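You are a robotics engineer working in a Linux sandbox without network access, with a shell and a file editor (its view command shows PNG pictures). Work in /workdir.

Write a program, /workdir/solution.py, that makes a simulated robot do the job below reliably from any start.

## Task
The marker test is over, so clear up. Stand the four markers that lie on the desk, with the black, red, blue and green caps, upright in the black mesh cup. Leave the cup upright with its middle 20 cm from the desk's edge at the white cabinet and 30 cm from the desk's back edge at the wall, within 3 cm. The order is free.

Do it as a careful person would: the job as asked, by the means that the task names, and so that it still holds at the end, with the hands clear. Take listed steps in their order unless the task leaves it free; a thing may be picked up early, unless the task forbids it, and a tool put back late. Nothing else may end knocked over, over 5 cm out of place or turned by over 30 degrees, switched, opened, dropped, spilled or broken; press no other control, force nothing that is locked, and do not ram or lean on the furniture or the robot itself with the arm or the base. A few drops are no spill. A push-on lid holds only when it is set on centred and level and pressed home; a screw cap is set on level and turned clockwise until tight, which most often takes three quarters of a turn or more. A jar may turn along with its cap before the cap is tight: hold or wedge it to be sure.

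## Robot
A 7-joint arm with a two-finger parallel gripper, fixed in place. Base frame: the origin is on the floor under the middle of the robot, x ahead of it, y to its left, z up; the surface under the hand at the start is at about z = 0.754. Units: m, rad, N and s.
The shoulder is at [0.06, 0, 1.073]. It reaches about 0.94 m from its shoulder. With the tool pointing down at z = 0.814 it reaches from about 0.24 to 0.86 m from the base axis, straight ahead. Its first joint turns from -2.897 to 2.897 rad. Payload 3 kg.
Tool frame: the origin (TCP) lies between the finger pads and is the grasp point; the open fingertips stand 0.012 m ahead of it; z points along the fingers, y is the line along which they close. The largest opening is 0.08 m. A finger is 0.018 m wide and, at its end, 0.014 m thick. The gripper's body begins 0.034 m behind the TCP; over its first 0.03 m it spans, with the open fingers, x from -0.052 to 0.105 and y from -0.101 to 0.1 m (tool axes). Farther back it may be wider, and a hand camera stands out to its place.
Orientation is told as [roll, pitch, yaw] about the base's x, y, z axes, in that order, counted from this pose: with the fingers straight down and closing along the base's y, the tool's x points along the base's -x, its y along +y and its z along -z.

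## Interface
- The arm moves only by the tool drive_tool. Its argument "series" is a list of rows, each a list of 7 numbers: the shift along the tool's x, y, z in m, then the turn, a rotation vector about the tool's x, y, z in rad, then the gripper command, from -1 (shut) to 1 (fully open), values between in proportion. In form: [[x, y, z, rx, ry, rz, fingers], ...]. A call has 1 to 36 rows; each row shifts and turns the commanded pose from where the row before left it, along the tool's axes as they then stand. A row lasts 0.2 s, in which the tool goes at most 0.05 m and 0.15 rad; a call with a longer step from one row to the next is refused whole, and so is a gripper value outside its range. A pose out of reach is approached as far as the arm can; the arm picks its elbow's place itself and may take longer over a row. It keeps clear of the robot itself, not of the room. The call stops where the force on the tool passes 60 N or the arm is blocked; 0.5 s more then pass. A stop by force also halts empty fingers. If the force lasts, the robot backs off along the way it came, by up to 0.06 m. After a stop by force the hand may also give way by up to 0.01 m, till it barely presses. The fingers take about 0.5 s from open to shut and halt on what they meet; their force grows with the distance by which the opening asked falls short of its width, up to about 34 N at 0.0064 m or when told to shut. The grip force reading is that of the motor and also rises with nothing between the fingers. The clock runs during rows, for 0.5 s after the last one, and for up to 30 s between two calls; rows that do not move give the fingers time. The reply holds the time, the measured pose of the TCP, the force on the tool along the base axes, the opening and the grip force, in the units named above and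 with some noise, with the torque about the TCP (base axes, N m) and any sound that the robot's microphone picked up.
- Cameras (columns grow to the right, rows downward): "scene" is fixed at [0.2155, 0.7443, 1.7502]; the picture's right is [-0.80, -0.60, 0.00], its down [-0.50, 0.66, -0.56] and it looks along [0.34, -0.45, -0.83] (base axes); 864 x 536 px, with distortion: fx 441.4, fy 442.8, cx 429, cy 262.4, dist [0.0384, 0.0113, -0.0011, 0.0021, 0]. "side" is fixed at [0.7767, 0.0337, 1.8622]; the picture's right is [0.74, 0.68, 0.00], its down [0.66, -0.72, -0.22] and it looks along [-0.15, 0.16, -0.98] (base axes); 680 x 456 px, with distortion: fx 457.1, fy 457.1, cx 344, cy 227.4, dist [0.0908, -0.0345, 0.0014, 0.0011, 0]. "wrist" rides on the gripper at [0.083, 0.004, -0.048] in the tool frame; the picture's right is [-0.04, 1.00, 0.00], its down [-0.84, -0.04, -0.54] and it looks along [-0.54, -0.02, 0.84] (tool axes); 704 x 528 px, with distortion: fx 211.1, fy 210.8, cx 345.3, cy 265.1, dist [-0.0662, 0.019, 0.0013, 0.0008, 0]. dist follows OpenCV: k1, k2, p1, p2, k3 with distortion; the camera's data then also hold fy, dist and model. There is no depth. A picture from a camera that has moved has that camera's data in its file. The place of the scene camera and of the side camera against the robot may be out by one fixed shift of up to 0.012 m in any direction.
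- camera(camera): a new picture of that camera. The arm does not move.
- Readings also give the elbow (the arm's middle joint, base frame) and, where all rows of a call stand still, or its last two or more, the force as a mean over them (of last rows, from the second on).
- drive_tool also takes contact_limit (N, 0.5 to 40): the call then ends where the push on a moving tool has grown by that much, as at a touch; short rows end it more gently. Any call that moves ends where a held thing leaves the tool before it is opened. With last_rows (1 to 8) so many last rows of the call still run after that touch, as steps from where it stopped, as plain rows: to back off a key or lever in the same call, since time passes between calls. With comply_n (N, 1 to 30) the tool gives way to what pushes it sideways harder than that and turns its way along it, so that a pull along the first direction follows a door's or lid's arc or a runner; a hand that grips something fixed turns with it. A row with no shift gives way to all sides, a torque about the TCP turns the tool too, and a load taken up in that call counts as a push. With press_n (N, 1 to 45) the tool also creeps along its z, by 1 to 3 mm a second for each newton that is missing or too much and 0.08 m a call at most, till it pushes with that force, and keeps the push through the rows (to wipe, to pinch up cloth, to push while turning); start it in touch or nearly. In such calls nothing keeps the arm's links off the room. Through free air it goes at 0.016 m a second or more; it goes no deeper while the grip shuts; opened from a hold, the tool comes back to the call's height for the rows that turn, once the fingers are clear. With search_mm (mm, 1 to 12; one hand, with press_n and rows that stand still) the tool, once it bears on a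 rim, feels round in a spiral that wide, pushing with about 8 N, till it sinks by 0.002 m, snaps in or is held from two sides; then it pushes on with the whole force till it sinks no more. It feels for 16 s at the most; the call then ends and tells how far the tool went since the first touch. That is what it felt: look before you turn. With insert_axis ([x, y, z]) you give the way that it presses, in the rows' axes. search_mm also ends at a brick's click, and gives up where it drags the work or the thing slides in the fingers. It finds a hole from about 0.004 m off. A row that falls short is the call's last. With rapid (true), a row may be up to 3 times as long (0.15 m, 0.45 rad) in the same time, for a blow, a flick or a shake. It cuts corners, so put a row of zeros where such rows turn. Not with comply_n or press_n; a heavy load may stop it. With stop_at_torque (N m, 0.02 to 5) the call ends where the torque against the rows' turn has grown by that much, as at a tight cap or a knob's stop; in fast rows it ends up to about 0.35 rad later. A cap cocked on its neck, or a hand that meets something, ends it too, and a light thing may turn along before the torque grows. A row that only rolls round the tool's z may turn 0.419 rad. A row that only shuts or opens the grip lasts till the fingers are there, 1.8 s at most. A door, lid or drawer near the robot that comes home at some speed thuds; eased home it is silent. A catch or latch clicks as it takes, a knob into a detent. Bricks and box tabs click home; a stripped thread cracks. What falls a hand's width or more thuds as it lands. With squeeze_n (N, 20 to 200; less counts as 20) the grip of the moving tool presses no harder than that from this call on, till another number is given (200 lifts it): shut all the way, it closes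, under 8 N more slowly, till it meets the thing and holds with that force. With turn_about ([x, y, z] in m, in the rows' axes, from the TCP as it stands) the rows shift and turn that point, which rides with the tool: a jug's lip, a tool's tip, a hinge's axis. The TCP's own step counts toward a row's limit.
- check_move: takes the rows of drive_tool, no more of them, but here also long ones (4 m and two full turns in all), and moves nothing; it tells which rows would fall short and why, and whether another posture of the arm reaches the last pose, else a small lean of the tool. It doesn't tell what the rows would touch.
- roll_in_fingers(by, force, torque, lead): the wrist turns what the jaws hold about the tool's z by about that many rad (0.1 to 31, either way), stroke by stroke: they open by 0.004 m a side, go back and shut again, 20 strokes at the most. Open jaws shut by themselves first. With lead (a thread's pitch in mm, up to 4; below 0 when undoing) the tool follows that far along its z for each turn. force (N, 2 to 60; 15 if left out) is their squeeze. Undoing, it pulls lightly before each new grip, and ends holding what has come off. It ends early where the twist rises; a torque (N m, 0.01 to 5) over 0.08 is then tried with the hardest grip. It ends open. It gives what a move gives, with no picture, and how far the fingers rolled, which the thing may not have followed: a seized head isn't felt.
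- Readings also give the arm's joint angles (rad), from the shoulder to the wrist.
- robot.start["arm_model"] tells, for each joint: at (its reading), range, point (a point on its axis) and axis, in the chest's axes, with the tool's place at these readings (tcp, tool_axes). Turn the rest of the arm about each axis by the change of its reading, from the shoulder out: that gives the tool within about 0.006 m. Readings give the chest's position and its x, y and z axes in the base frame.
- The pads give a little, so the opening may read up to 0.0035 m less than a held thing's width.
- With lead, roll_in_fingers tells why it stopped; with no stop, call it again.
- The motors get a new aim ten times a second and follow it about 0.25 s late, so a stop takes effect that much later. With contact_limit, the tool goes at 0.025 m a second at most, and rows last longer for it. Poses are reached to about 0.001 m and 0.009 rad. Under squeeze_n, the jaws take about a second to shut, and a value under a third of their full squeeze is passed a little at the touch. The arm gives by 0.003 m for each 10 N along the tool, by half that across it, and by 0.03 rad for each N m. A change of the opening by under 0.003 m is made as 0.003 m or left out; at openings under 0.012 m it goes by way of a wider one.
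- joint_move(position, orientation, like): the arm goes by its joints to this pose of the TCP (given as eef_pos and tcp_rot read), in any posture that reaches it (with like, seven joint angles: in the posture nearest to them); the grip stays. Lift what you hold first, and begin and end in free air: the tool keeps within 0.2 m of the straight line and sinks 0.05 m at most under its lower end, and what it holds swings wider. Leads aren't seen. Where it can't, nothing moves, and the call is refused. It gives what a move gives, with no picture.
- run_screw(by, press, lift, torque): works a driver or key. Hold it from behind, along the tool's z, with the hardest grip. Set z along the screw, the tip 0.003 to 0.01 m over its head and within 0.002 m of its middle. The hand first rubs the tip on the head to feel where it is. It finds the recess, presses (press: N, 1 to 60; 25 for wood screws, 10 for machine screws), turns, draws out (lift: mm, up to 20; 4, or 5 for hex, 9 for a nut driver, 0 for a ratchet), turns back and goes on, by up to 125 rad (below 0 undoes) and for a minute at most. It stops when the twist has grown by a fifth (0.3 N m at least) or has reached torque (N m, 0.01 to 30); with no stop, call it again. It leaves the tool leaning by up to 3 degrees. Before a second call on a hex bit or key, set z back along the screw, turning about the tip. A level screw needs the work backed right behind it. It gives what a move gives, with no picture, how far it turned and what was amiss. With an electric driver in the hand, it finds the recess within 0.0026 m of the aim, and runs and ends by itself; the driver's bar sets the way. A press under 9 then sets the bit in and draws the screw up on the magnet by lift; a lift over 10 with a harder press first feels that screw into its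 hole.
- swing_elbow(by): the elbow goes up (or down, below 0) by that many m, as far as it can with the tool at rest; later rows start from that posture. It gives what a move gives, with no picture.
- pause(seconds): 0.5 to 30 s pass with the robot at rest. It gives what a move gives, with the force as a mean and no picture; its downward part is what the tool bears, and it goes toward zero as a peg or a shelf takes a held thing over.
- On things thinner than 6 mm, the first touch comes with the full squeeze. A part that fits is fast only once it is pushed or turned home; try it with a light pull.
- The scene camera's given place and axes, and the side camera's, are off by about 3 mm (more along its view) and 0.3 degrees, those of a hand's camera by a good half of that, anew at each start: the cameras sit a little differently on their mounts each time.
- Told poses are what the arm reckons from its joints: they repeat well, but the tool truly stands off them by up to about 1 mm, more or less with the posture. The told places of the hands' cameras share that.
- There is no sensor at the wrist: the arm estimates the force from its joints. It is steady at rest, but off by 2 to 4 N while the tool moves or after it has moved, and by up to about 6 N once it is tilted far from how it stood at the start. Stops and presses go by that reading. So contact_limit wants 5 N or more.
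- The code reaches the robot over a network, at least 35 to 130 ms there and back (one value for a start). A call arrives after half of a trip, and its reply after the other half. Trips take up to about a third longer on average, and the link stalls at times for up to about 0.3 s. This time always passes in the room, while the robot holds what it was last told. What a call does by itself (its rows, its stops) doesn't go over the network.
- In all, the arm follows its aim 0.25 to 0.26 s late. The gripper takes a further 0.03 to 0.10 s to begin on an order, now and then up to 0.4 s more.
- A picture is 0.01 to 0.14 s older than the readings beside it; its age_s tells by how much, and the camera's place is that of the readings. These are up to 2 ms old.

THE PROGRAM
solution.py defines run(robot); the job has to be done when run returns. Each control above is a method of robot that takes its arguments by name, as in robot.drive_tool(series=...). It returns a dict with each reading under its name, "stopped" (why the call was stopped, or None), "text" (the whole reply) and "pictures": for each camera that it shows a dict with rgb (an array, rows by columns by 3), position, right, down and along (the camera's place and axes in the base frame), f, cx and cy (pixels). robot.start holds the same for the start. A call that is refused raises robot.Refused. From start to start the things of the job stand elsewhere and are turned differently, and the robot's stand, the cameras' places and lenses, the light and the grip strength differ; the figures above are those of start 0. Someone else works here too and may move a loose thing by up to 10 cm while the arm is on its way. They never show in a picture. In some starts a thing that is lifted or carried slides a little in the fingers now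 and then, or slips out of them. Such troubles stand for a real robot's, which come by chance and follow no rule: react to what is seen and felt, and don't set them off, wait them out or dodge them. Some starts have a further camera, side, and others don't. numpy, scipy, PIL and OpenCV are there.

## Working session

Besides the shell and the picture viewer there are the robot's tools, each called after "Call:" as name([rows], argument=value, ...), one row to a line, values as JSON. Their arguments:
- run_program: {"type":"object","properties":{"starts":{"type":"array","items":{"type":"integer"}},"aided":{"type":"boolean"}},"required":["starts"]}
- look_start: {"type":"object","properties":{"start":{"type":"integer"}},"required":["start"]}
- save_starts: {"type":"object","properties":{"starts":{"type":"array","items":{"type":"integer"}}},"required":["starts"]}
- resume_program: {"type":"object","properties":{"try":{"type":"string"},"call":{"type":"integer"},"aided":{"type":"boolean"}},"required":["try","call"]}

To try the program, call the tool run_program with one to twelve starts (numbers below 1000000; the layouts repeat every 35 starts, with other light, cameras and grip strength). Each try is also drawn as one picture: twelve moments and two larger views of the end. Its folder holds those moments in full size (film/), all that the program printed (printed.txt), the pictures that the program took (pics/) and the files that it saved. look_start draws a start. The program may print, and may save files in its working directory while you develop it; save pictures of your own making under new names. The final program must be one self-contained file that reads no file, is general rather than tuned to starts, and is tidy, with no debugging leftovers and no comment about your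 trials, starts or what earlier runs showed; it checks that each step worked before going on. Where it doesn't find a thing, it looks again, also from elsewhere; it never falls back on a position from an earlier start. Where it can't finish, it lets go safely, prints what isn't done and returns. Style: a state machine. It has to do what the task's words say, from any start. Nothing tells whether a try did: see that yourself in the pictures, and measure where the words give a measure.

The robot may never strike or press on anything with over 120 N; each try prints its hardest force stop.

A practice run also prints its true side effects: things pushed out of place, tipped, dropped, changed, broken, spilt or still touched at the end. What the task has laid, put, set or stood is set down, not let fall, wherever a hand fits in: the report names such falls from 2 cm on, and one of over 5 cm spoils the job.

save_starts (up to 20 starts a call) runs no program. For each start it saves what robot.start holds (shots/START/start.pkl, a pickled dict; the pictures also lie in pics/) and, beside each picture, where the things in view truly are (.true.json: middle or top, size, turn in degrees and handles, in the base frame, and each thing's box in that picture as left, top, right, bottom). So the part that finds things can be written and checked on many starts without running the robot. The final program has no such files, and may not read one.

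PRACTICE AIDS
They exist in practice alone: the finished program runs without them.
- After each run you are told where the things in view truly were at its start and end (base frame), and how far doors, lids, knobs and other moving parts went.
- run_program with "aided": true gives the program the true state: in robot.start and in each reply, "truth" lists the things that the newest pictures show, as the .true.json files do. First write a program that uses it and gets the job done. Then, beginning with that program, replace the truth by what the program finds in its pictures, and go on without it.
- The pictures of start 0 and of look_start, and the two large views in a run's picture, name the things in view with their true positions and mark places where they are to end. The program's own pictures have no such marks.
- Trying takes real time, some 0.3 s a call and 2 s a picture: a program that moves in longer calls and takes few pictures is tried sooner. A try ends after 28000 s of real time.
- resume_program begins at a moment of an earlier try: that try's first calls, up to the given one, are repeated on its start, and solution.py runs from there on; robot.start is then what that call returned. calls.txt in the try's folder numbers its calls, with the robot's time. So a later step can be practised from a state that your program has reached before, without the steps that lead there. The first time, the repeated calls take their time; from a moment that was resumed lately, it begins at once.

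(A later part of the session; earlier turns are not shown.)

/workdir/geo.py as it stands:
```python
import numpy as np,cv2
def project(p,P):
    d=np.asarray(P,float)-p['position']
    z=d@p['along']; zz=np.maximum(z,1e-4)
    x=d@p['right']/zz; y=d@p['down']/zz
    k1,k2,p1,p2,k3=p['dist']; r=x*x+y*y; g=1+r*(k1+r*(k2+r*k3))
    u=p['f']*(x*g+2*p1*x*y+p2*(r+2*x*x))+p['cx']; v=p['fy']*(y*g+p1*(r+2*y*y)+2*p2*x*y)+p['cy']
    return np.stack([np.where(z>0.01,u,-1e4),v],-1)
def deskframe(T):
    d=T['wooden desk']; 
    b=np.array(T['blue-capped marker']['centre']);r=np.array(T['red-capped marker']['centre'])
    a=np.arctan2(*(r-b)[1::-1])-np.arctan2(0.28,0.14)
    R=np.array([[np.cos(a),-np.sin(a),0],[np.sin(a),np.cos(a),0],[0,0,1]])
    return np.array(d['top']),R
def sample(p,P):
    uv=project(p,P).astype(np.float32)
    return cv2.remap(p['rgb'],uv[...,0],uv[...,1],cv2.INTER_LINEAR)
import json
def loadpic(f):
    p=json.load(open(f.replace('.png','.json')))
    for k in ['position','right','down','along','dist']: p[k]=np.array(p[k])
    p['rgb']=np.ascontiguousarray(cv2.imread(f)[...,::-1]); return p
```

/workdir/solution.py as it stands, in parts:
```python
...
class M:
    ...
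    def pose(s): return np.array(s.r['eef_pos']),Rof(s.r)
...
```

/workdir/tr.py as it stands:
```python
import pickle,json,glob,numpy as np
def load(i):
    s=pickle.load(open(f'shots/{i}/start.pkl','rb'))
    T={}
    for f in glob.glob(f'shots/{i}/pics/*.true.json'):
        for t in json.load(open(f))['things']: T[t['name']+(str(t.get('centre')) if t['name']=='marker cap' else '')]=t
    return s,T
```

```bash
cd /workdir; cat >> geo.py <<'E'
import glob
def loadrun(d):
    M=json.load(open(d+'/meta.json')); F=[f for f in sorted(glob.glob(d+'/pics/*.png')) if not f.split('/')[-1].startswith('000')]
    for m,f in zip(M,F): m['file']=f; m['T']={t['name']:t for t in m.get('truth',[])}
    return M
E
python -c "
from geo import *; from tr import *
np.set_printoptions(precision=2,suppress=True,linewidth=200)
S={}
for i in range(40):
    s,T=load(i); o,R=deskframe(T)
    for c,p in s['pictures'].items():
        def col(P):
            v=sample(p,np.array(P).reshape(1,-1,3))[0].astype(float); return np.median(v,0)+3
        w=col([o+R@[x,y,0] for x in(-.1,0,.1) for y in (0,.05,-.03)])
        if w.min()<8: continue
        f=lambda v:np.array([np.log(v[0]/v[1]),np.log((v[0]+v[1])/2/v[2]),np.log(v.mean())])
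        S.setdefault('wood',[]).append(f(w))
        v=col([o+R@[.115,-.15,0]])
        if v.min()>3:S.setdefault('paper',[]).append(f(v)-f(w))
        if c=='wrist':
          for n in ['red','green','blue','black']:
            v=col([np.array(T[n+'-capped marker']['centre'])-R[:,0]*k for k in(.055,.06,.065)])
            if v.max()>3:S.setdefault(n,[]).append(f(v)-f(w))
for k,v in S.items(): print(k,*np.percentile(v,[4,50,96],axis=0).T)
ims=[]
for r,t in [(18,'green_near'),(18,'green_grip'),(18,'blue_lifted'),(18,'cup_near')]:
    m=[m for m in loadrun(f'runs/005_start{r}') if m['tag']==t][0]; ims.append(cv2.convertScaleAbs(cv2.imread(m['file']),alpha=1.3))
cv2.imwrite('v/a.jpg',np.vstack([np.hstack(ims[:2]),np.hstack(ims[2:])]))
"
```

```text
wood [-0.05  0.04  0.16] [0.25 0.35 0.5 ] [4.08 4.58 4.8 ]
paper [-0.18 -0.13 -0.08] [-0.61 -0.5  -0.41] [-0.07  0.43  0.93]
red [0.78 1.   1.31] [0.09 0.44 1.04] [-1.33 -0.81 -0.16]
green [-1.3  -0.92 -0.63] [-0.46 -0.27 -0.14] [-1.38 -0.79 -0.23]
blue [-0.45 -0.17 -0.01] [-1.74 -1.4  -1.04] [-1.18 -0.52  0.13]
black [-0.17 -0.08 -0.01] [-0.49 -0.37 -0.2 ] [-1.92 -1.26 -0.62]
```

View /workdir/v/a.jpg

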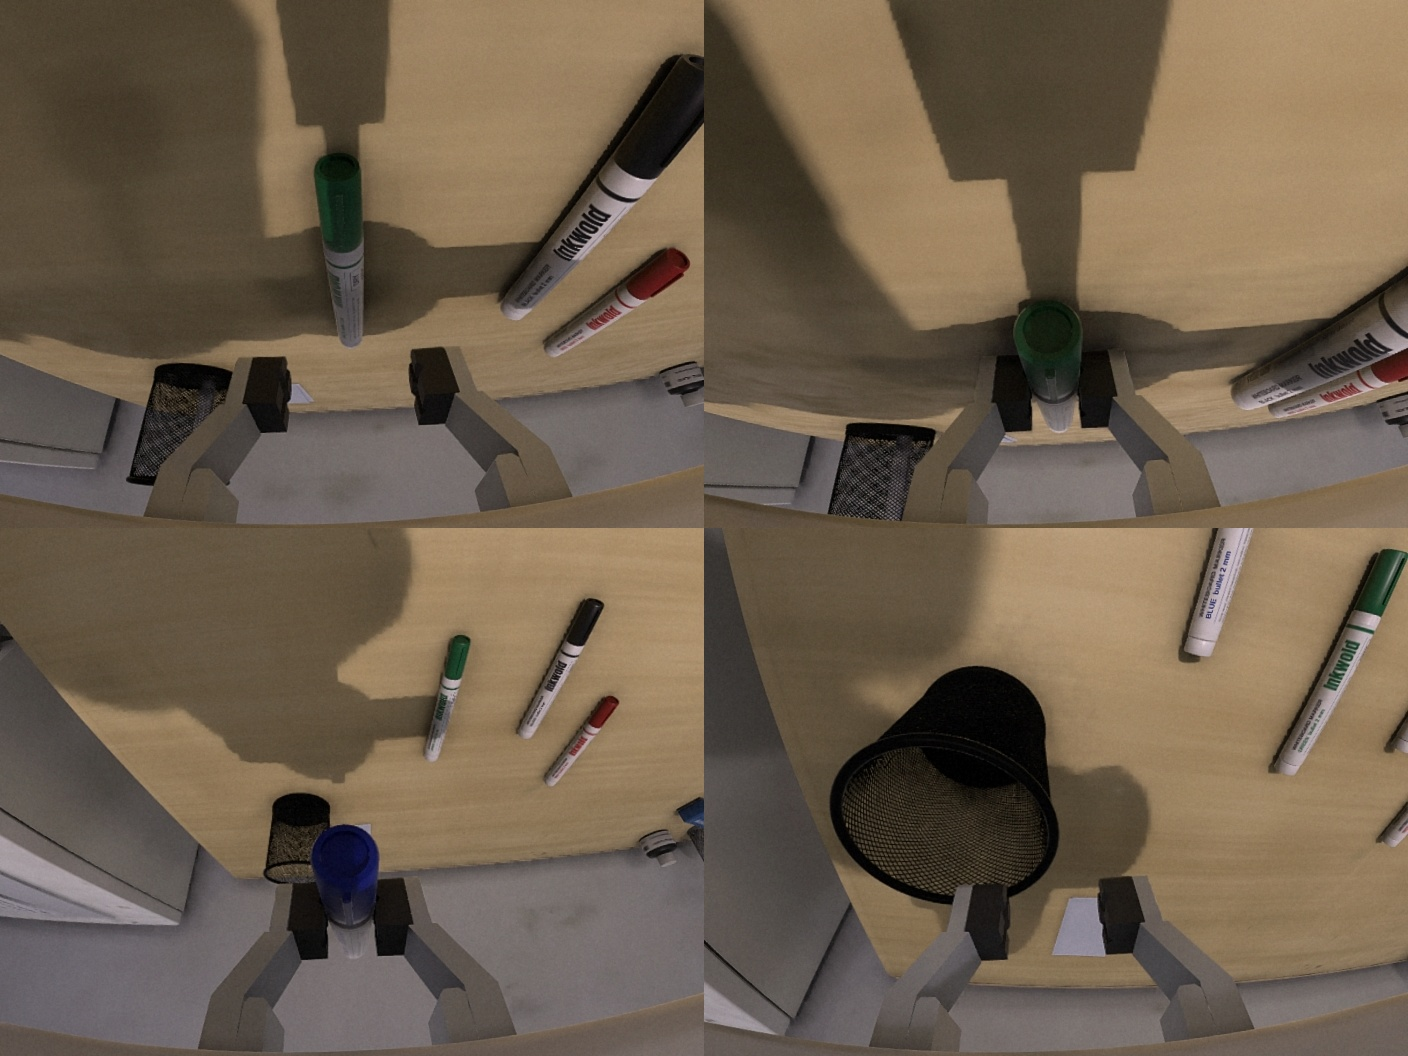

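```bash
cd /workdir; mkdir -p src; cat > src/1_base.py <<'E'
"""Clear up after the marker test: set the mesh cup in its place and stand four markers in it.

The cup is carried by its wall. Each marker is taken by its cap, turned upright, measured in the
fingers and set down on a free spot of the cup's floor. Job, at the end, is the state machine.
Lengths are in m and angles in rad; places are in the base frame unless something else is said.
"""
from collections import Counter, namedtuple
from itertools import product

import cv2
import numpy as np
from scipy.ndimage import gaussian_filter1d, map_coordinates
from scipy.optimize import least_squares
from scipy.spatial.transform import Rotation

X, Y, UP = np.eye(3)

# The task. The desk's frame has its origin at the corner between the wall and the cabinet,
# x towards the wall and y away from the cabinet.
COLOURS = ("black", "red", "blue", "green")
CUP_GOAL = np.array([-0.30, 0.20, 0.0])
ROUGH_DESK_HEIGHT = 0.754

# Outlines of the round things, as (height over the foot, radius).
CUP_OUTLINE = np.array([(0.001, 0.039), (0.0985, 0.0445), (0.101, 0.0435)])
MARKER_OUTLINE = np.array([(0.0, 0.0065), (0.008, 0.008), (0.112, 0.0083), (0.141, 0.0075), (0.145, 0.006)])
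CUP_HEIGHT, CUP_RADIUS, CUP_WALL, CUP_MOUTH = 0.101, 0.0445, 0.042, 0.040
CUP_FLOOR, CUP_FLOOR_RADIUS = 0.004, 0.037
MARKER_LENGTH, MARKER_RADIUS, BARREL_LENGTH = 0.145, 0.0083, 0.111


def unit(vector):
    return vector / (np.linalg.norm(vector, axis=-1, keepdims=True) + 1e-12)


def level(heading):
    """The horizontal unit vector(s) with this heading."""
    return np.stack([np.cos(heading), np.sin(heading), np.zeros_like(heading)], axis=-1)


def heading_of(vector):
    return np.arctan2(vector[1], vector[0])


def flat_length(vector):
    return np.hypot(vector[..., 0], vector[..., 1])


def turn(axis, angle):
    x, y, z = axis
    cross = np.array([[0, -z, y], [z, 0, -x], [-y, x, 0]])
    return np.eye(3) + np.sin(angle) * cross + (1 - np.cos(angle)) * cross @ cross


def turn_onto(source, target):
    """The smallest rotation that takes one unit vector onto another."""
    normal = np.cross(source, target)
    return turn(unit(normal), np.arctan2(np.linalg.norm(normal), source @ target))


def rotation_vector(matrix):
    return Rotation.from_matrix(matrix).as_rotvec()


def ramp(value, zero, one):
    return np.clip((value - zero) / (one - zero), 0, 1)


def lattice(*ranges):
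    return np.stack(np.meshgrid(*ranges, indexing="ij"), axis=-1).reshape(-1, len(ranges))


class Pose(namedtuple("Pose", "place axes")):
    """A frame: its origin, and its axes as columns."""

    def to_base(self, points):
        return np.asarray(points) @ self.axes.T + self.place

    def to_local(self, points):
        return (np.asarray(points) - self.place) @ self.axes

    def shifted(self, by):
        return Pose(self.place + by, self.axes)

    def backed(self, by):
        return self.shifted(-by * self.axes[:, 2])


class Rod(namedtuple("Rod", "foot axis")):
    """Where a round thing is: the middle of its foot, and the unit vector from there to its top."""

    def at(self, heights):
        return self.foot + np.multiply.outer(heights, self.axis)

    def carried_by(self, pose):
        return Rod(pose.to_base(self.foot), pose.axes @ self.axis)

    def seen_from(self, pose):
        return Rod(pose.to_local(self.foot), self.axis @ pose.axes)

    def rings(self, outline):
        circle = level(np.linspace(0, 2 * np.pi, 40, endpoint=False)) @ turn_onto(UP, self.axis).T
        return np.concatenate([self.at(height) + radius * circle for height, radius in outline])

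    def gap(self, points):
        """The distance of points from the surface of a marker that is here."""
        offset = points - self.foot
        along = offset @ self.axis
        side = np.linalg.norm(offset - along[..., None] * self.axis, axis=-1) - MARKER_RADIUS
        end = np.maximum(-along, along - MARKER_LENGTH)
        return np.where((side > 0) & (end > 0), np.hypot(side, end), np.maximum(side, end))
E
cat > src/2_vision.py <<'E'


# ---------------------------------------------------------------------------------------------
# Seeing
# ---------------------------------------------------------------------------------------------

class View:
    """An undistorted picture with its camera, and its colours measured against the desk's wood."""

    def __init__(self, picture, hidden_by=()):
        self.eye = np.asarray(picture["position"], float)
        self.axes = np.array([picture["right"], picture["down"], picture["along"]], float).T
        self.focal = np.array([picture["f"], picture.get("fy", picture["f"])], float)
        self.centre = np.array([picture["cx"], picture["cy"]], float)
        rgb = np.asarray(picture["rgb"], np.float32)
        matrix = np.vstack([np.c_[np.diag(self.focal), self.centre], UP])
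        maps = cv2.initUndistortRectifyMap(matrix, np.asarray(picture.get("dist", np.zeros(5)), float),
                                           None, matrix, rgb.shape[1::-1], cv2.CV_32FC1)
        self.visible = cv2.remap(np.ones(rgb.shape[:2], np.float32), *maps, cv2.INTER_NEAREST)
        for corners in hidden_by:
            pixels = self.project(corners)
            pixels = pixels[np.abs(pixels).max(axis=1) < 2e4]
            if len(pixels) > 2:
                cv2.fillConvexPoly(self.visible, cv2.convexHull(pixels.astype(np.int32)), 0)
        self.visible = cv2.erode(self.visible, np.ones((5, 5)), borderValue=0)
        rgb = cv2.remap(rgb, *maps, cv2.INTER_LINEAR, borderMode=cv2.BORDER_REPLICATE)
        self.classify(cv2.GaussianBlur(rgb, (0, 0), 0.7) + 3)

    def classify(self, rgb):
        red, green, blue = cv2.split(rgb)
        logs = np.log(np.stack([red / green, (red + green) / (2 * blue), (red + green + blue) / 3]))
        plain = logs[:, (np.abs(logs[0]) < 0.3) & (logs[2] > np.median(logs[2]) - 0.5) & (self.visible > 0)]
        wood = plain[:, plain[1] > np.percentile(plain[1], 95) - 0.18]
        reference = [np.median(wood[0]), np.median(wood[1]), np.percentile(wood[2], 70)]
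        self.redness, self.yellowness, self.light = logs - np.float32(reference)[:, None, None]
        self.caps = {"red": ramp(self.redness, 0.25, 0.6),
                     "green": ramp(self.redness, -0.25, -0.55) * ramp(self.yellowness, -0.9, -0.65),
                     "blue": ramp(self.yellowness, -0.65, -0.95)}
        colourless = 1 - np.max(list(self.caps.values()), axis=0)
        woody = ramp(self.yellowness, -0.27, -0.1)
        self.caps["black"] = ramp(self.light + 0.6 * woody, -0.6, -1.1) * colourless
        self.wood = woody * colourless * ramp(self.light, -1.7, -1.2)
        self.white = (1 - woody) * colourless * ramp(self.light, -1.3, -0.6)

    def project(self, points):
        local = (points - self.eye) @ self.axes
        depth = local[..., 2:]
        return np.where(depth > 0.002, local[..., :2] / np.maximum(depth, 0.002) * self.focal + self.centre, -1e5)

    def cast(self, pixels, height):
        """Where the rays through these pixels meet a level plane."""
        rays = np.c_[(pixels - self.centre) / self.focal, np.ones(len(pixels))] @ self.axes.T
        return self.eye + rays * ((height - self.eye[2]) / np.minimum(rays[:, 2:], -1e-3))

    def read(self, image, points):
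        return read_pixels(image, self.project(points))


def read_pixels(image, pixels):
    return map_coordinates(image, [pixels[..., 1], pixels[..., 0]], order=1, cval=0.0)


def wood_border(view, height, cell=0.004):
    """Points on the border of the wood in a level plane, with their outward normals."""
    steps = np.arange(-1.3, 1.3, cell)
    grid = lattice(steps, steps, [height]).reshape(len(steps), len(steps), 3)
    pixels = view.project(grid)
    wood = (read_pixels(view.wood, pixels) > 0.5).astype(np.float32)
    wood = cv2.GaussianBlur(cv2.morphologyEx(wood, cv2.MORPH_OPEN, np.ones((5, 5))), (0, 0), 2)
    seen = cv2.erode(read_pixels(view.visible, pixels), np.ones((7, 7)), borderValue=0) > 0.99
    steep = unit(view.eye - grid)[..., 2] > 0.45
    border = seen & steep & (np.abs(wood - 0.5) < 0.12)
    normals = -np.stack([*np.gradient(wood), np.zeros_like(wood)], axis=-1)
    return grid[border], unit(normals[border])


def find_desk(views, height, near=None):
    """The desk's frame, from its edges at the wall and at the cabinet; None if one isn't seen.

    The back edge is the long one away from the robot; the cabinet is at its right-hand end.
    """
    points, normals = map(np.concatenate, zip(*(wood_border(view, height) for view in views)))

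    def edge(outward, low, high):
        facing = points[normals @ outward > 0.95]
        counts, bins = np.histogram(facing @ outward, np.arange(low, high, 0.004))
        peak = bins[np.argmax(gaussian_filter1d(counts.astype(float), 1.5))] + 0.002
        return facing[np.abs(facing @ outward - peak) < 0.009]

    def edges(heading):
        back, side = level(heading), level(heading - np.pi / 2)
        if near is None:
            return edge(back, 0.55, 1.3), edge(side, -0.6, 0.7)
        return tuple(edge(out, near.place @ out - 0.2, near.place @ out + 0.1) for out in (back, side))

    headings = np.arange(-np.pi, np.pi, 0.01) if near is None else \
        heading_of(near.axes[:, 0]) + np.arange(-0.15, 0.15, 0.005)
    back, side = max(map(edges, headings), key=lambda pair: len(pair[0]) * len(pair[1]))
    if min(len(back), len(side)) < 50:
        return None
    spread = np.vstack([back - back.mean(axis=0), (side - side.mean(axis=0)) @ turn(UP, np.pi / 2).T])
    outward = np.r_[np.linalg.svd(spread[:, :2], full_matrices=False)[2][1], 0]
    axes = turn(UP, heading_of(outward * np.sign(outward @ back[0])))
    return Pose(axes @ [np.median(back @ axes[:, 0]), np.median(side @ axes[:, 1]), height], axes)


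def in_work_area(desk, points):
    local = desk.to_local(points)
    return (local[:, 0] > -0.76) & (local[:, 0] < 0) & (local[:, 1] > 0) & (flat_length(points) < 1.1)


def silhouette(view, points):
    """The convex outline of these points in a view: corners, sides and outward normals."""
    pixels = view.project(points)
    corners = pixels[cv2.convexHull(pixels.astype(np.float32), returnPoints=False)[:, 0]]
    sides = np.roll(corners, -1, axis=0) - corners
    return corners, sides, unit(sides[:, ::-1] * [1, -1])


def edges_near(view, points, reach, contrast):
    """The clearest edge within reach (px) of each of a row of places around a silhouette.

    Returns the edges that were found and the number of places that the view shows.
    """
    corners, sides, normals = silhouette(view, points)
    lengths = np.linalg.norm(sides, axis=1) + 1e-9
    ends = np.cumsum(lengths)
    way = np.linspace(0, ends[-1], 120, endpoint=False)
    side = np.searchsorted(ends, way, side="right")
    starts = corners[side] + sides[side] * (1 - (ends[side] - way) / lengths[side])[:, None]
    offsets = np.arange(-reach - 2, reach + 2.1, 0.25)
    probes = starts[:, None] + normals[side][:, None] * offsets[:, None]
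    shown = read_pixels(view.visible, probes) > 0.99

    def step(image):
        return gaussian_filter1d(read_pixels(image, probes), 3, axis=1, order=1, mode="nearest") * 12

    strength = contrast(view, step) * shown
    best = np.argmax(strength * np.exp(-0.5 * (offsets / reach) ** 2), axis=1)
    rows = np.arange(len(best))
    counted = shown[:, len(offsets) // 2]
    return probes[rows, best][counted & (strength[rows, best] > 0.1)], counted.sum()


def darker_inside(view, step):
    return step(np.exp(0.5 * cv2.morphologyEx(view.light, cv2.MORPH_OPEN, np.ones((5, 5)))))


def other_colour(view, step):
    return np.linalg.norm([step(view.redness), step(view.yellowness), 0.15 * step(view.light)], axis=0)


def fit_outline(views, shape, guess, spread, reaches, contrast):
    """Adjust the parameters of shape() until its silhouettes lie on edges in the views.

    spread tells how far each parameter may be off, reaches (m) how far to look in each round.
    Returns the parameters and the share of the shown outline that an edge confirms.
    """
    guess, spread = np.asarray(guess, float), np.asarray(spread, float)
    change = np.zeros(len(guess))
    scales = [view.focal[0] / np.linalg.norm(shape(guess).mean(axis=0) - view.eye) for view in views]

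    def misses(change, found):
        points = shape(guess + change * spread)
        for view, (edges, _) in zip(views, found):
            corners, _, normals = silhouette(view, points)
            yield (edges @ normals.T - np.sum(corners * normals, axis=1)).max(axis=1)

    for reach in reaches:
        found = [edges_near(view, shape(guess + change * spread), max(2.0, reach * scale), contrast)
                 for view, scale in zip(views, scales)]
        change = least_squares(lambda c: np.concatenate([*misses(c, found), c]), change, loss="cauchy",
                               f_scale=max(1.0, reach * max(scales) / 3), max_nfev=25).x
    confirmed = sum(np.sum(np.abs(miss) < max(1.5, 0.0012 * scale))
                    for miss, scale in zip(misses(change, found), scales))
    return guess + change * spread, confirmed / max(50, sum(shown for _, shown in found))


def find_cup(view, desk):
    """The middle of the upright cup's foot, or None."""
    rows, columns = np.nonzero((view.light < -1.2) & (view.visible > 0))
    spots = view.cast(np.c_[columns, rows], desk.place[2])
    spots = spots[in_work_area(desk, spots)]
    if len(spots) == 0:
        return None
    spots = spots[np.unique(np.round(spots / 0.006), axis=0, return_index=True)[1]]
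    circle = level(np.arange(12) * np.pi / 6)
    body = spots[:, None] + np.vstack([0.012 * circle, 0.03 * circle, 0.036 * circle + 0.05 * UP,
                                       CUP_MOUTH * circle + 0.097 * UP])
    away = np.arctan2(*(spots - view.eye)[:, 1::-1].T)[:, None]
    around = np.concatenate([spots[:, None] + 0.06 * level(away + angles) + height * UP for height, angles in
                             ((0.04, [-1.6, 1.6]), (0.07, [-1.6, 1.6]), (0.11, np.linspace(-1.6, 1.6, 6)))], axis=1)
    dark = cv2.GaussianBlur(ramp(view.light, -0.5, -1.5), (0, 0), 1) * view.visible

    def darkness(points, fewest):
        return view.read(dark, points).sum(axis=1) / np.maximum(view.read(view.visible, points).sum(axis=1), fewest)

    scores = darkness(body, 36) - darkness(around, 3)
    if scores.max() < 0.3:
        return None
    place, confirmed = fit_outline([view], lambda p: Rod(p, UP).rings(CUP_OUTLINE), spots[np.argmax(scores)],
                                   (0.01, 0.01, 0.0002), (0.012, 0.006, 0.003, 0.002), darker_inside)
    return np.r_[place[:2], desk.place[2]] if confirmed > 0.55 and abs(place[2] - desk.place[2]) < 0.008 else None


def lying_marker(desk, x, y, heading):
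    """A marker that lies on the desk with the middle of its cap at x, y."""
    axis = level(heading)
    return Rod(np.array([x, y, desk.place[2] + MARKER_RADIUS]) - axis * (BARREL_LENGTH + MARKER_LENGTH) / 2, axis)


def find_marker(view, desk, colour):
    """The marker with this cap as it lies on the desk, or None."""
    cap = view.caps[colour] * view.visible
    rows, columns = np.nonzero(cap > 0.4)
    spots = view.cast(np.c_[columns, rows], desk.place[2] + MARKER_RADIUS)
    spots = spots[in_work_area(desk, spots)]
    spots = spots[np.unique(np.round(spots / 0.003), axis=0, return_index=True)[1]]
    spots = spots[view.read(cap, spots[:, None] + 0.028 * level(np.arange(12) * np.pi / 6)).mean(axis=1) < 0.45]
    if len(spots) == 0:
        return None
    spots = spots[::len(spots) // 600 + 1]
    headings = np.arange(-np.pi, np.pi, 0.05)

    def strip(image, alongs, aside):
        offsets = level(headings)[:, None] * alongs[:, None] + aside * level(headings + np.pi / 2)[:, None]
        return view.read(image, spots[:, None, None] + offsets).mean(axis=2)

    def ridge(image, alongs):
        middle = strip(image, alongs, 0)
        return middle, middle - np.maximum(strip(image, alongs, 0.019), strip(image, alongs, -0.019))

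    _, cap_ridge = ridge(cap, np.linspace(-0.013, 0.013, 5))
    barrel, barrel_ridge = ridge(view.white * view.visible, np.linspace(-0.122, -0.022, 11))
    scores = np.minimum(cap_ridge, 1.5 * barrel) + 0.7 * barrel_ridge - 0.3 * strip(cap, np.array([0.027, -0.024]), 0)
    spot, heading = np.unravel_index(np.argmax(scores), scores.shape)
    if scores[spot, heading] < 0.4:
        return None
    best, confirmed = fit_outline([view], lambda p: lying_marker(desk, *p).rings(MARKER_OUTLINE),
                                  (*spots[spot, :2], headings[heading]), (0.005, 0.005, 0.05),
                                  (0.006, 0.003, 0.002), other_colour)
    return lying_marker(desk, *best) if confirmed > 0.5 else None
E
cat > t1.py <<'E'
import time,sys
exec(open('src/1_base.py').read()+open('src/2_vision.py').read())
from tr import load; import geo
np.set_printoptions(precision=0,suppress=True,linewidth=200)
_f=fit_outline; LAST=[0]
def fit_outline(*a):
    r=_f(*a); LAST[0]=r[1]; return r
def tdesk(T):
    o,R=geo.deskframe(T); return Pose(o+R@[.29,-.42,0],R)
if __name__=='__main__':
  t0=time.time(); E={}
  for i in range(40):
    s,T=load(i); D=tdesk(T)
    for c in ['scene','side']:
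        v=View(s['pictures'][c]); d=find_desk([v],D.place[2])
        if d is None: print(i,c,'no desk')
        else:
            e=np.r_[D.to_local(d.place)[:2]*1000,np.degrees(heading_of(D.axes.T@d.axes[:,0]))*10]; E.setdefault('desk',[]).append(e)
            if abs(e).max()>25: print(i,c,'desk',e)
        LAST[0]=0;p=find_cup(v,D)
        if p is None: print(i,c,'no cup',round(LAST[0],2))
        else: E.setdefault('cup',[]).append(np.r_[(p-T['mesh pen cup']['centre'])[:2]*1000,LAST[0]*100])
        for n in COLOURS:
            LAST[0]=0;m=find_marker(v,D,n)
            if m is None: print(i,c,'no',n,round(LAST[0],2))
            else: E.setdefault(n,[]).append(np.r_[((m.at(.069)-T[n+'-capped marker']['centre'])@D.axes)[:2]*1000,np.degrees(heading_of(-m.axis@D.axes))*10,LAST[0]*100])
  for k,v in E.items(): print(k,*np.percentile(v,[0,10,50,90,100],axis=0).T)
  print(time.time()-t0)
E
python t1.py
```

```text
1 scene desk [-27.   6.  -4.]
3 scene desk [ -4. -45.   3.]
5 side no desk
6 scene desk [  3. -59.   3.]
8 side no desk
10 scene desk [ -4. 306.   9.]
12 scene desk [ -4. 285.  -3.]
14 side no desk
17 scene desk [  7. -54.   0.]
18 scene desk [  4. 295.   5.]
22 scene desk [  1. 306.  10.]
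25 scene desk [ -2. 564.  -2.]
26 scene desk [-13. -67.   3.]
28 scene desk [-19. -28.   1.]
31 scene desk [ -4. 285.   0.]
36 scene desk [  9. 283.  -2.]
36 scene no cup 1.0
37 side no desk
desk [-27. -11.  -1.   5.  10.] [-67. -14.  -3.  18. 564.] [-6. -4. -1.  3. 10.]
cup [-20.  -6.   3.   9.  15.] [-16.  -9.  -2.   8.  19.] [ 92.  98. 100. 100. 100.]
black [-16.  -4.   5.  12.  16.] [-14.  -8.  -1.   8.  14.] [-13.  -6.  -2.   1.  11.] [ 88.  93. 100. 100. 100.]
red [-15.  -6.   3.  10.  15.] [-15.  -8.  -0.   8.  15.] [-9. -2.  1.  4. 10.] [ 89.  96. 100. 100. 100.]
blue [-17.  -6.   4.   9.  14.] [-15.  -9.  -1.   7.  15.] [-11.  -6.  -1.   2.   5.] [100. 100. 100. 100. 100.]
green [-16.  -5.   4.  10.  15.] [-13.  -8.  -1.   8.  16.] [-9. -4. -0.  4.  9.] [ 98. 100. 100. 100. 100.]
39.296440839767456
```

```bash
cd /workdir; python - <<'E'
s=open('src/2_vision.py').read()
a=s.index('def wood_border'); b=s.index('def in_work_area')
s=s[:a]+'''def wood_in_plane(view, height, cell=0.004):
    """The wood that a view shows in a level plane: points on it, its border and the border's normals."""
    steps = np.arange(-1.3, 1.3, cell)
    grid = lattice(steps, steps, [height]).reshape(len(steps), len(steps), 3)
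    pixels = view.project(grid)
    wood = (read_pixels(view.wood * view.visible, pixels) > 0.5).astype(np.uint8)
    _, patches = cv2.connectedComponents(cv2.morphologyEx(wood, cv2.MORPH_OPEN, np.ones((5, 5))))
    steep = unit(view.eye - grid)[..., 2] > 0.45
    largest = 1 + np.argmax(np.bincount(patches[steep], minlength=2)[1:])
    wood = cv2.GaussianBlur((patches == largest).astype(np.float32), (0, 0), 2)
    seen = cv2.erode(read_pixels(view.visible, pixels), np.ones((9, 9)), borderValue=0) > 0.99
    border = seen & steep & (np.abs(wood - 0.5) < 0.12)
    normals = -np.stack([*np.gradient(wood), np.zeros_like(wood)], axis=-1)
    return grid[steep & (wood > 0.5)][::17], grid[border], unit(normals[border])


def find_desk(views, height, rough=False):
    """The desk's frame from its edges at the wall and at the cabinet, or None.

    The back edge is the long one away from the robot, and the cabinet is at its right-hand end.
    For a rough answer, the edge at the cabinet may be taken where the wood in view ends.
    """
    wood, border, normals = map(np.concatenate, zip(*(wood_in_plane(view, height) for view in views)))
    if len(wood) < 200:
        return None

    def edge(outward, nearest, farthest):
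        facing = border[(normals @ outward > 0.95) & (border @ outward > np.percentile(wood @ outward, 90))]
        counts, bins = np.histogram(facing @ outward, np.arange(nearest, farthest, 0.004))
        peak = bins[np.argmax(gaussian_filter1d(counts.astype(float), 1.5))] + 0.002
        return facing[np.abs(facing @ outward - peak) < 0.009]

    back, side = max(((edge(level(heading), 0.55, 1.3), edge(level(heading - np.pi / 2), -0.6, 0.7))
                      for heading in np.arange(-np.pi, np.pi, 0.01)),
                     key=lambda edges: len(edges[0]) * (len(edges[1]) + 100))
    if len(back) < 60 or (len(side) < 60 and not rough):
        return None
    spread = back - back.mean(axis=0)
    if len(side) >= 60:
        spread = np.vstack([spread, (side - side.mean(axis=0)) @ turn(UP, np.pi / 2).T])
    outward = np.r_[np.linalg.svd(spread[:, :2], full_matrices=False)[2][1], 0]
    axes = turn(UP, heading_of(outward * np.sign(outward @ back[0])))
    end = np.median(side @ axes[:, 1]) if len(side) >= 60 else np.percentile(wood @ axes[:, 1], 2)
    return Pose(axes @ [np.median(back @ axes[:, 0]), end, height], axes)


'''+s[b:]
s=s.replace('''    place, confirmed = fit_outline([view], lambda p: Rod(p, UP).rings(CUP_OUTLINE), spots[np.argmax(scores)],
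                                   (0.01, 0.01, 0.0002), (0.012, 0.006, 0.003, 0.002), darker_inside)
    return np.r_[place[:2], desk.place[2]] if confirmed > 0.55 and abs(place[2] - desk.place[2]) < 0.008 else None''',
'''    rings = Rod(desk.place[2] * UP, UP).rings(CUP_OUTLINE)
    place, confirmed = fit_outline([view], lambda p: rings + np.r_[p, 0], spots[np.argmax(scores), :2],
                                   (0.01, 0.01), (0.012, 0.006, 0.003, 0.002), darker_inside)
    return np.r_[place, desk.place[2]] if confirmed > 0.55 else None''')
open('src/2_vision.py','w').write(s)
E
cat > src/15_hand.py <<'E'


# ---------------------------------------------------------------------------------------------
# The shape of the hand, in the tool's frame
# ---------------------------------------------------------------------------------------------

def frustum(*faces):
    """The corners of a solid with these rectangular cross-sections: (z, x range, y range)."""
    return np.array([(x, y, z) for z, xs, ys in faces for x, y in product(xs, ys)])


def finger_solids(opening):
    inner, xs = opening / 2, (-0.0092, 0.0092)
    tip = (inner, inner + 0.014)
    solids = [frustum((0.012, xs, tip), (-0.006, xs, tip)),
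              frustum((-0.006, xs, (inner + 0.004, inner + 0.016)),
                      (-0.034, (-0.011, 0.011), (inner + 0.006, inner + 0.029)))]
    return solids + [solid * [1, -1, 1] for solid in solids]


PALM = frustum((-0.034, (-0.02, 0.02), (-0.1, 0.1)), (-0.115, (-0.033, 0.033), (-0.103, 0.103)))
E
cat > t2.py <<'E'
from t1 import *
import t1,glob
exec(open('src/15_hand.py').read())
def mview(m):
    P=Pose(np.array(m['pos']),Rotation.from_euler('xyz',m['rot']).as_matrix()@np.diag([-1.,1,-1]))
    return View(geo.loadpic(m['file']),[P.to_base(s) for s in finger_solids(m['width'])+[PALM]]),P
if __name__=='__main__':
  np.set_printoptions(precision=1,suppress=True,linewidth=200); E={}
  for d in sorted(glob.glob('runs/005*')):
    i=int(d.split('start')[1]); s,T=load(i); D=tdesk(T)
    for m in geo.loadrun(d):
        if m['cam']!='wrist': continue
        tag=m['tag']; c,_,t=tag.partition('_')
        if t in('grip','lifted','over','in','carried'): continue
        v,P=mview(m)
        if tag=='survey':
            f=find_desk([v],D.place[2])
            if f is None: print(i,'no desk')
            else: E.setdefault('desk',[]).append(np.r_[D.to_local(f.to_base(CUP_GOAL))[:2]*1000,np.degrees(heading_of(D.axes.T@f.axes[:,0]))])
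        if (c in('survey','cup') or t=='after') and 'mesh pen cup' in m['T']:
            LAST[0]=0;p=find_cup(v,D); tc=np.r_[m['T']['mesh pen cup']['centre'][:2],D.place[2]]
            if p is None: print(i,tag,'no cup',round(LAST[0],2))
            else:
                E.setdefault('cup_'+t,[]).append(np.r_[(p-tc)[:2]*1000,LAST[0]*100])
                if c=='cup':
                    r=fit_outline([v],lambda q:Rod(q[:3],UP).rings(CUP_OUTLINE+[[0,q[3]],[0,q[4]],[0,q[4]]]),np.r_[tc,0,0],[.002,.002,.00001,.003,.003],(.004,.002,.002),darker_inside)
                    E.setdefault('cupshape',[]).append(np.r_[r[0][3:]*1000,r[1]*100])
        if c in COLOURS and t in('hover','near'):
            LAST[0]=0;r=find_marker(v,D,c)
            if r is None: print(i,tag,'no',round(LAST[0],2))
            else: E.setdefault('m_'+t,[]).append(np.r_[((r.at(.069)-m['T'][c+'-capped marker']['centre'])@D.axes)[:2]*1000,np.degrees(heading_of(-r.axis@D.axes)),LAST[0]*100])
  for k,v in E.items(): print(k,*np.percentile(v,[0,10,50,90,100],axis=0).T)
E
sed -i 's/find_desk(\[v\],D.place\[2\])/find_desk([v],0.754,True)/' t1.py; (python t1.py | grep desk) & python t2.py; wait
```

```text
13 cup_near no cup 0.46
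13 cup_down no cup 0.51
18 cup_hover no cup 0.48
18 cup_near no cup 0.4
18 cup_down no cup 0.42
18 blue_after no cup 0.51
18 green_after no cup 0.51
18 red_after no cup 0.48
2 cup_near no cup 0.32
29 cup_near no cup 0.37
4 cup_near no cup 0.53
5 blue_after no cup 0.1
5 red_after no cup 0.18
7 survey no cup 0.16
8 black_after no cup 0.22
desk [-309.9 -309.4 -307.1 -302.1 -300.6] [147.9 164.4 198.1 200.1 200.6] [-0.4 -0.3 -0.2  0.1  0.4]
cup_ [-5.2 -4.  -2.2 -0.8  2.9] [-1.6 -1.4  0.   0.6  1.9] [100. 100. 100. 100. 100.]
cup_hover [-3.4 -3.  -2.1 -0.5 -0.5] [-0.6 -0.5  0.5  1.3  1.6] [ 59.2  76.7  79.2  97.5 100. ]
cupshape [0.7 1.  2.  2.8 3.3] [-2.4 -0.7  0.1  0.8  1.1] [ 78.9  83.4  93.8  99.2 100. ]
cup_near [-3.8 -3.6 -2.8 -1.1 -0.9] [-0.1  0.1  0.7  1.8  2.1] [65.8 65.9 75.5 86.6 90. ]
cup_down [-3.3 -3.1 -2.5 -0.9 -0. ] [-0.7 -0.2  0.5  1.2  1.5] [ 63.3  72.3  77.1  96.2 100. ]
m_hover [-3.4 -3.1 -1.4  0.3  1.1] [-1.3 -0.7  0.   1.6  2.4] [-0.2 -0.1  0.1  0.3  0.4] [ 79.2  90.3  98.3 100.  100. ]
m_near [-3.1 -2.3 -0.2  7.3  9.1] [-1.3 -0.7  0.1  1.6  2.1] [-0.4 -0.3 -0.1  0.2  0.3] [ 71.7  80.   93.3 100.  100. ]
cup_after [-0.3 -0.3  1.8  2.7  2.8] [-3.4 -2.5 -1.5  0.   0.9] [ 56.2  57.9  71.6  92.7 100. ]
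1 scene desk [-32.  16.  -4.]
3 scene desk [ -3. -38.   4.]
5 side no desk
6 scene desk [  2. -60.   3.]
8 side desk [-177.  929. 1047.]
14 side no desk
17 scene desk [  6. -56.   0.]
22 scene desk [ -7. -27.   1.]
26 scene desk [-15. -69.   4.]
27 side desk [  7. -56.   3.]
28 scene desk [-18. -31.   1.]
37 side no desk
desk [-177.  -14.   -3.    4.    9.] [-69. -21.  -2.  12. 929.] [  -6.   -4.   -1.    3. 1047.]
```

```bash
cd /workdir && ls && cat src/1_base.py src/15_hand.py
```

```text
geo.py
kin.py
mont.py
pics
runs
shots
solution.py
src
start0
t1.py
t2.py
tr.py
v
"""Clear up after the marker test: set the mesh cup in its place and stand four markers in it.

The cup is carried by its wall. Each marker is taken by its cap, turned upright, measured in the
fingers and set down on a free spot of the cup's floor. Job, at the end, is the state machine.
Lengths are in m and angles in rad; places are in the base frame unless something else is said.
"""
from collections import Counter, namedtuple
from itertools import product

import cv2
import numpy as np
from scipy.ndimage import gaussian_filter1d, map_coordinates
from scipy.optimize import least_squares
from scipy.spatial.transform import Rotation

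X, Y, UP = np.eye(3)

# The task. The desk's frame has its origin at the corner between the wall and the cabinet,
# x towards the wall and y away from the cabinet.
COLOURS = ("black", "red", "blue", "green")
CUP_GOAL = np.array([-0.30, 0.20, 0.0])
ROUGH_DESK_HEIGHT = 0.754

# Outlines of the round things, as (height over the foot, radius).
CUP_OUTLINE = np.array([(0.001, 0.039), (0.0985, 0.0445), (0.101, 0.0435)])
MARKER_OUTLINE = np.array([(0.0, 0.0065), (0.008, 0.008), (0.112, 0.0083), (0.141, 0.0075), (0.145, 0.006)])
CUP_HEIGHT, CUP_RADIUS, CUP_WALL, CUP_MOUTH = 0.101, 0.0445, 0.042, 0.040
CUP_FLOOR, CUP_FLOOR_RADIUS = 0.004, 0.037
MARKER_LENGTH, MARKER_RADIUS, BARREL_LENGTH = 0.145, 0.0083, 0.111


def unit(vector):
    return vector / (np.linalg.norm(vector, axis=-1, keepdims=True) + 1e-12)


def level(heading):
    """The horizontal unit vector(s) with this heading."""
    return np.stack([np.cos(heading), np.sin(heading), np.zeros_like(heading)], axis=-1)


def heading_of(vector):
    return np.arctan2(vector[1], vector[0])


def flat_length(vector):
    return np.hypot(vector[..., 0], vector[..., 1])


def turn(axis, angle):
    x, y, z = axis
    cross = np.array([[0, -z, y], [z, 0, -x], [-y, x, 0]])
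    return np.eye(3) + np.sin(angle) * cross + (1 - np.cos(angle)) * cross @ cross


def turn_onto(source, target):
    """The smallest rotation that takes one unit vector onto another."""
    normal = np.cross(source, target)
    return turn(unit(normal), np.arctan2(np.linalg.norm(normal), source @ target))


def rotation_vector(matrix):
    return Rotation.from_matrix(matrix).as_rotvec()


def ramp(value, zero, one):
    return np.clip((value - zero) / (one - zero), 0, 1)


def lattice(*ranges):
    return np.stack(np.meshgrid(*ranges, indexing="ij"), axis=-1).reshape(-1, len(ranges))


class Pose(namedtuple("Pose", "place axes")):
    """A frame: its origin, and its axes as columns."""

    def to_base(self, points):
        return np.asarray(points) @ self.axes.T + self.place

    def to_local(self, points):
        return (np.asarray(points) - self.place) @ self.axes

    def shifted(self, by):
        return Pose(self.place + by, self.axes)

    def backed(self, by):
        return self.shifted(-by * self.axes[:, 2])


class Rod(namedtuple("Rod", "foot axis")):
    """Where a round thing is: the middle of its foot, and the unit vector from there to its top."""

    def at(self, heights):
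        return self.foot + np.multiply.outer(heights, self.axis)

    def carried_by(self, pose):
        return Rod(pose.to_base(self.foot), pose.axes @ self.axis)

    def seen_from(self, pose):
        return Rod(pose.to_local(self.foot), self.axis @ pose.axes)

    def rings(self, outline):
        circle = level(np.linspace(0, 2 * np.pi, 40, endpoint=False)) @ turn_onto(UP, self.axis).T
        return np.concatenate([self.at(height) + radius * circle for height, radius in outline])

    def gap(self, points):
        """The distance of points from the surface of a marker that is here."""
        offset = points - self.foot
        along = offset @ self.axis
        side = np.linalg.norm(offset - along[..., None] * self.axis, axis=-1) - MARKER_RADIUS
        end = np.maximum(-along, along - MARKER_LENGTH)
        return np.where((side > 0) & (end > 0), np.hypot(side, end), np.maximum(side, end))


# ---------------------------------------------------------------------------------------------
# The shape of the hand, in the tool's frame
# ---------------------------------------------------------------------------------------------

def frustum(*faces):
    """The corners of a solid with these rectangular cross-sections: (z, x range, y range)."""
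    return np.array([(x, y, z) for z, xs, ys in faces for x, y in product(xs, ys)])


def finger_solids(opening):
    inner, xs = opening / 2, (-0.0092, 0.0092)
    tip = (inner, inner + 0.014)
    solids = [frustum((0.012, xs, tip), (-0.006, xs, tip)),
              frustum((-0.006, xs, (inner + 0.004, inner + 0.016)),
                      (-0.034, (-0.011, 0.011), (inner + 0.006, inner + 0.029)))]
    return solids + [solid * [1, -1, 1] for solid in solids]


PALM = frustum((-0.034, (-0.02, 0.02), (-0.1, 0.1)), (-0.115, (-0.033, 0.033), (-0.103, 0.103)))
```

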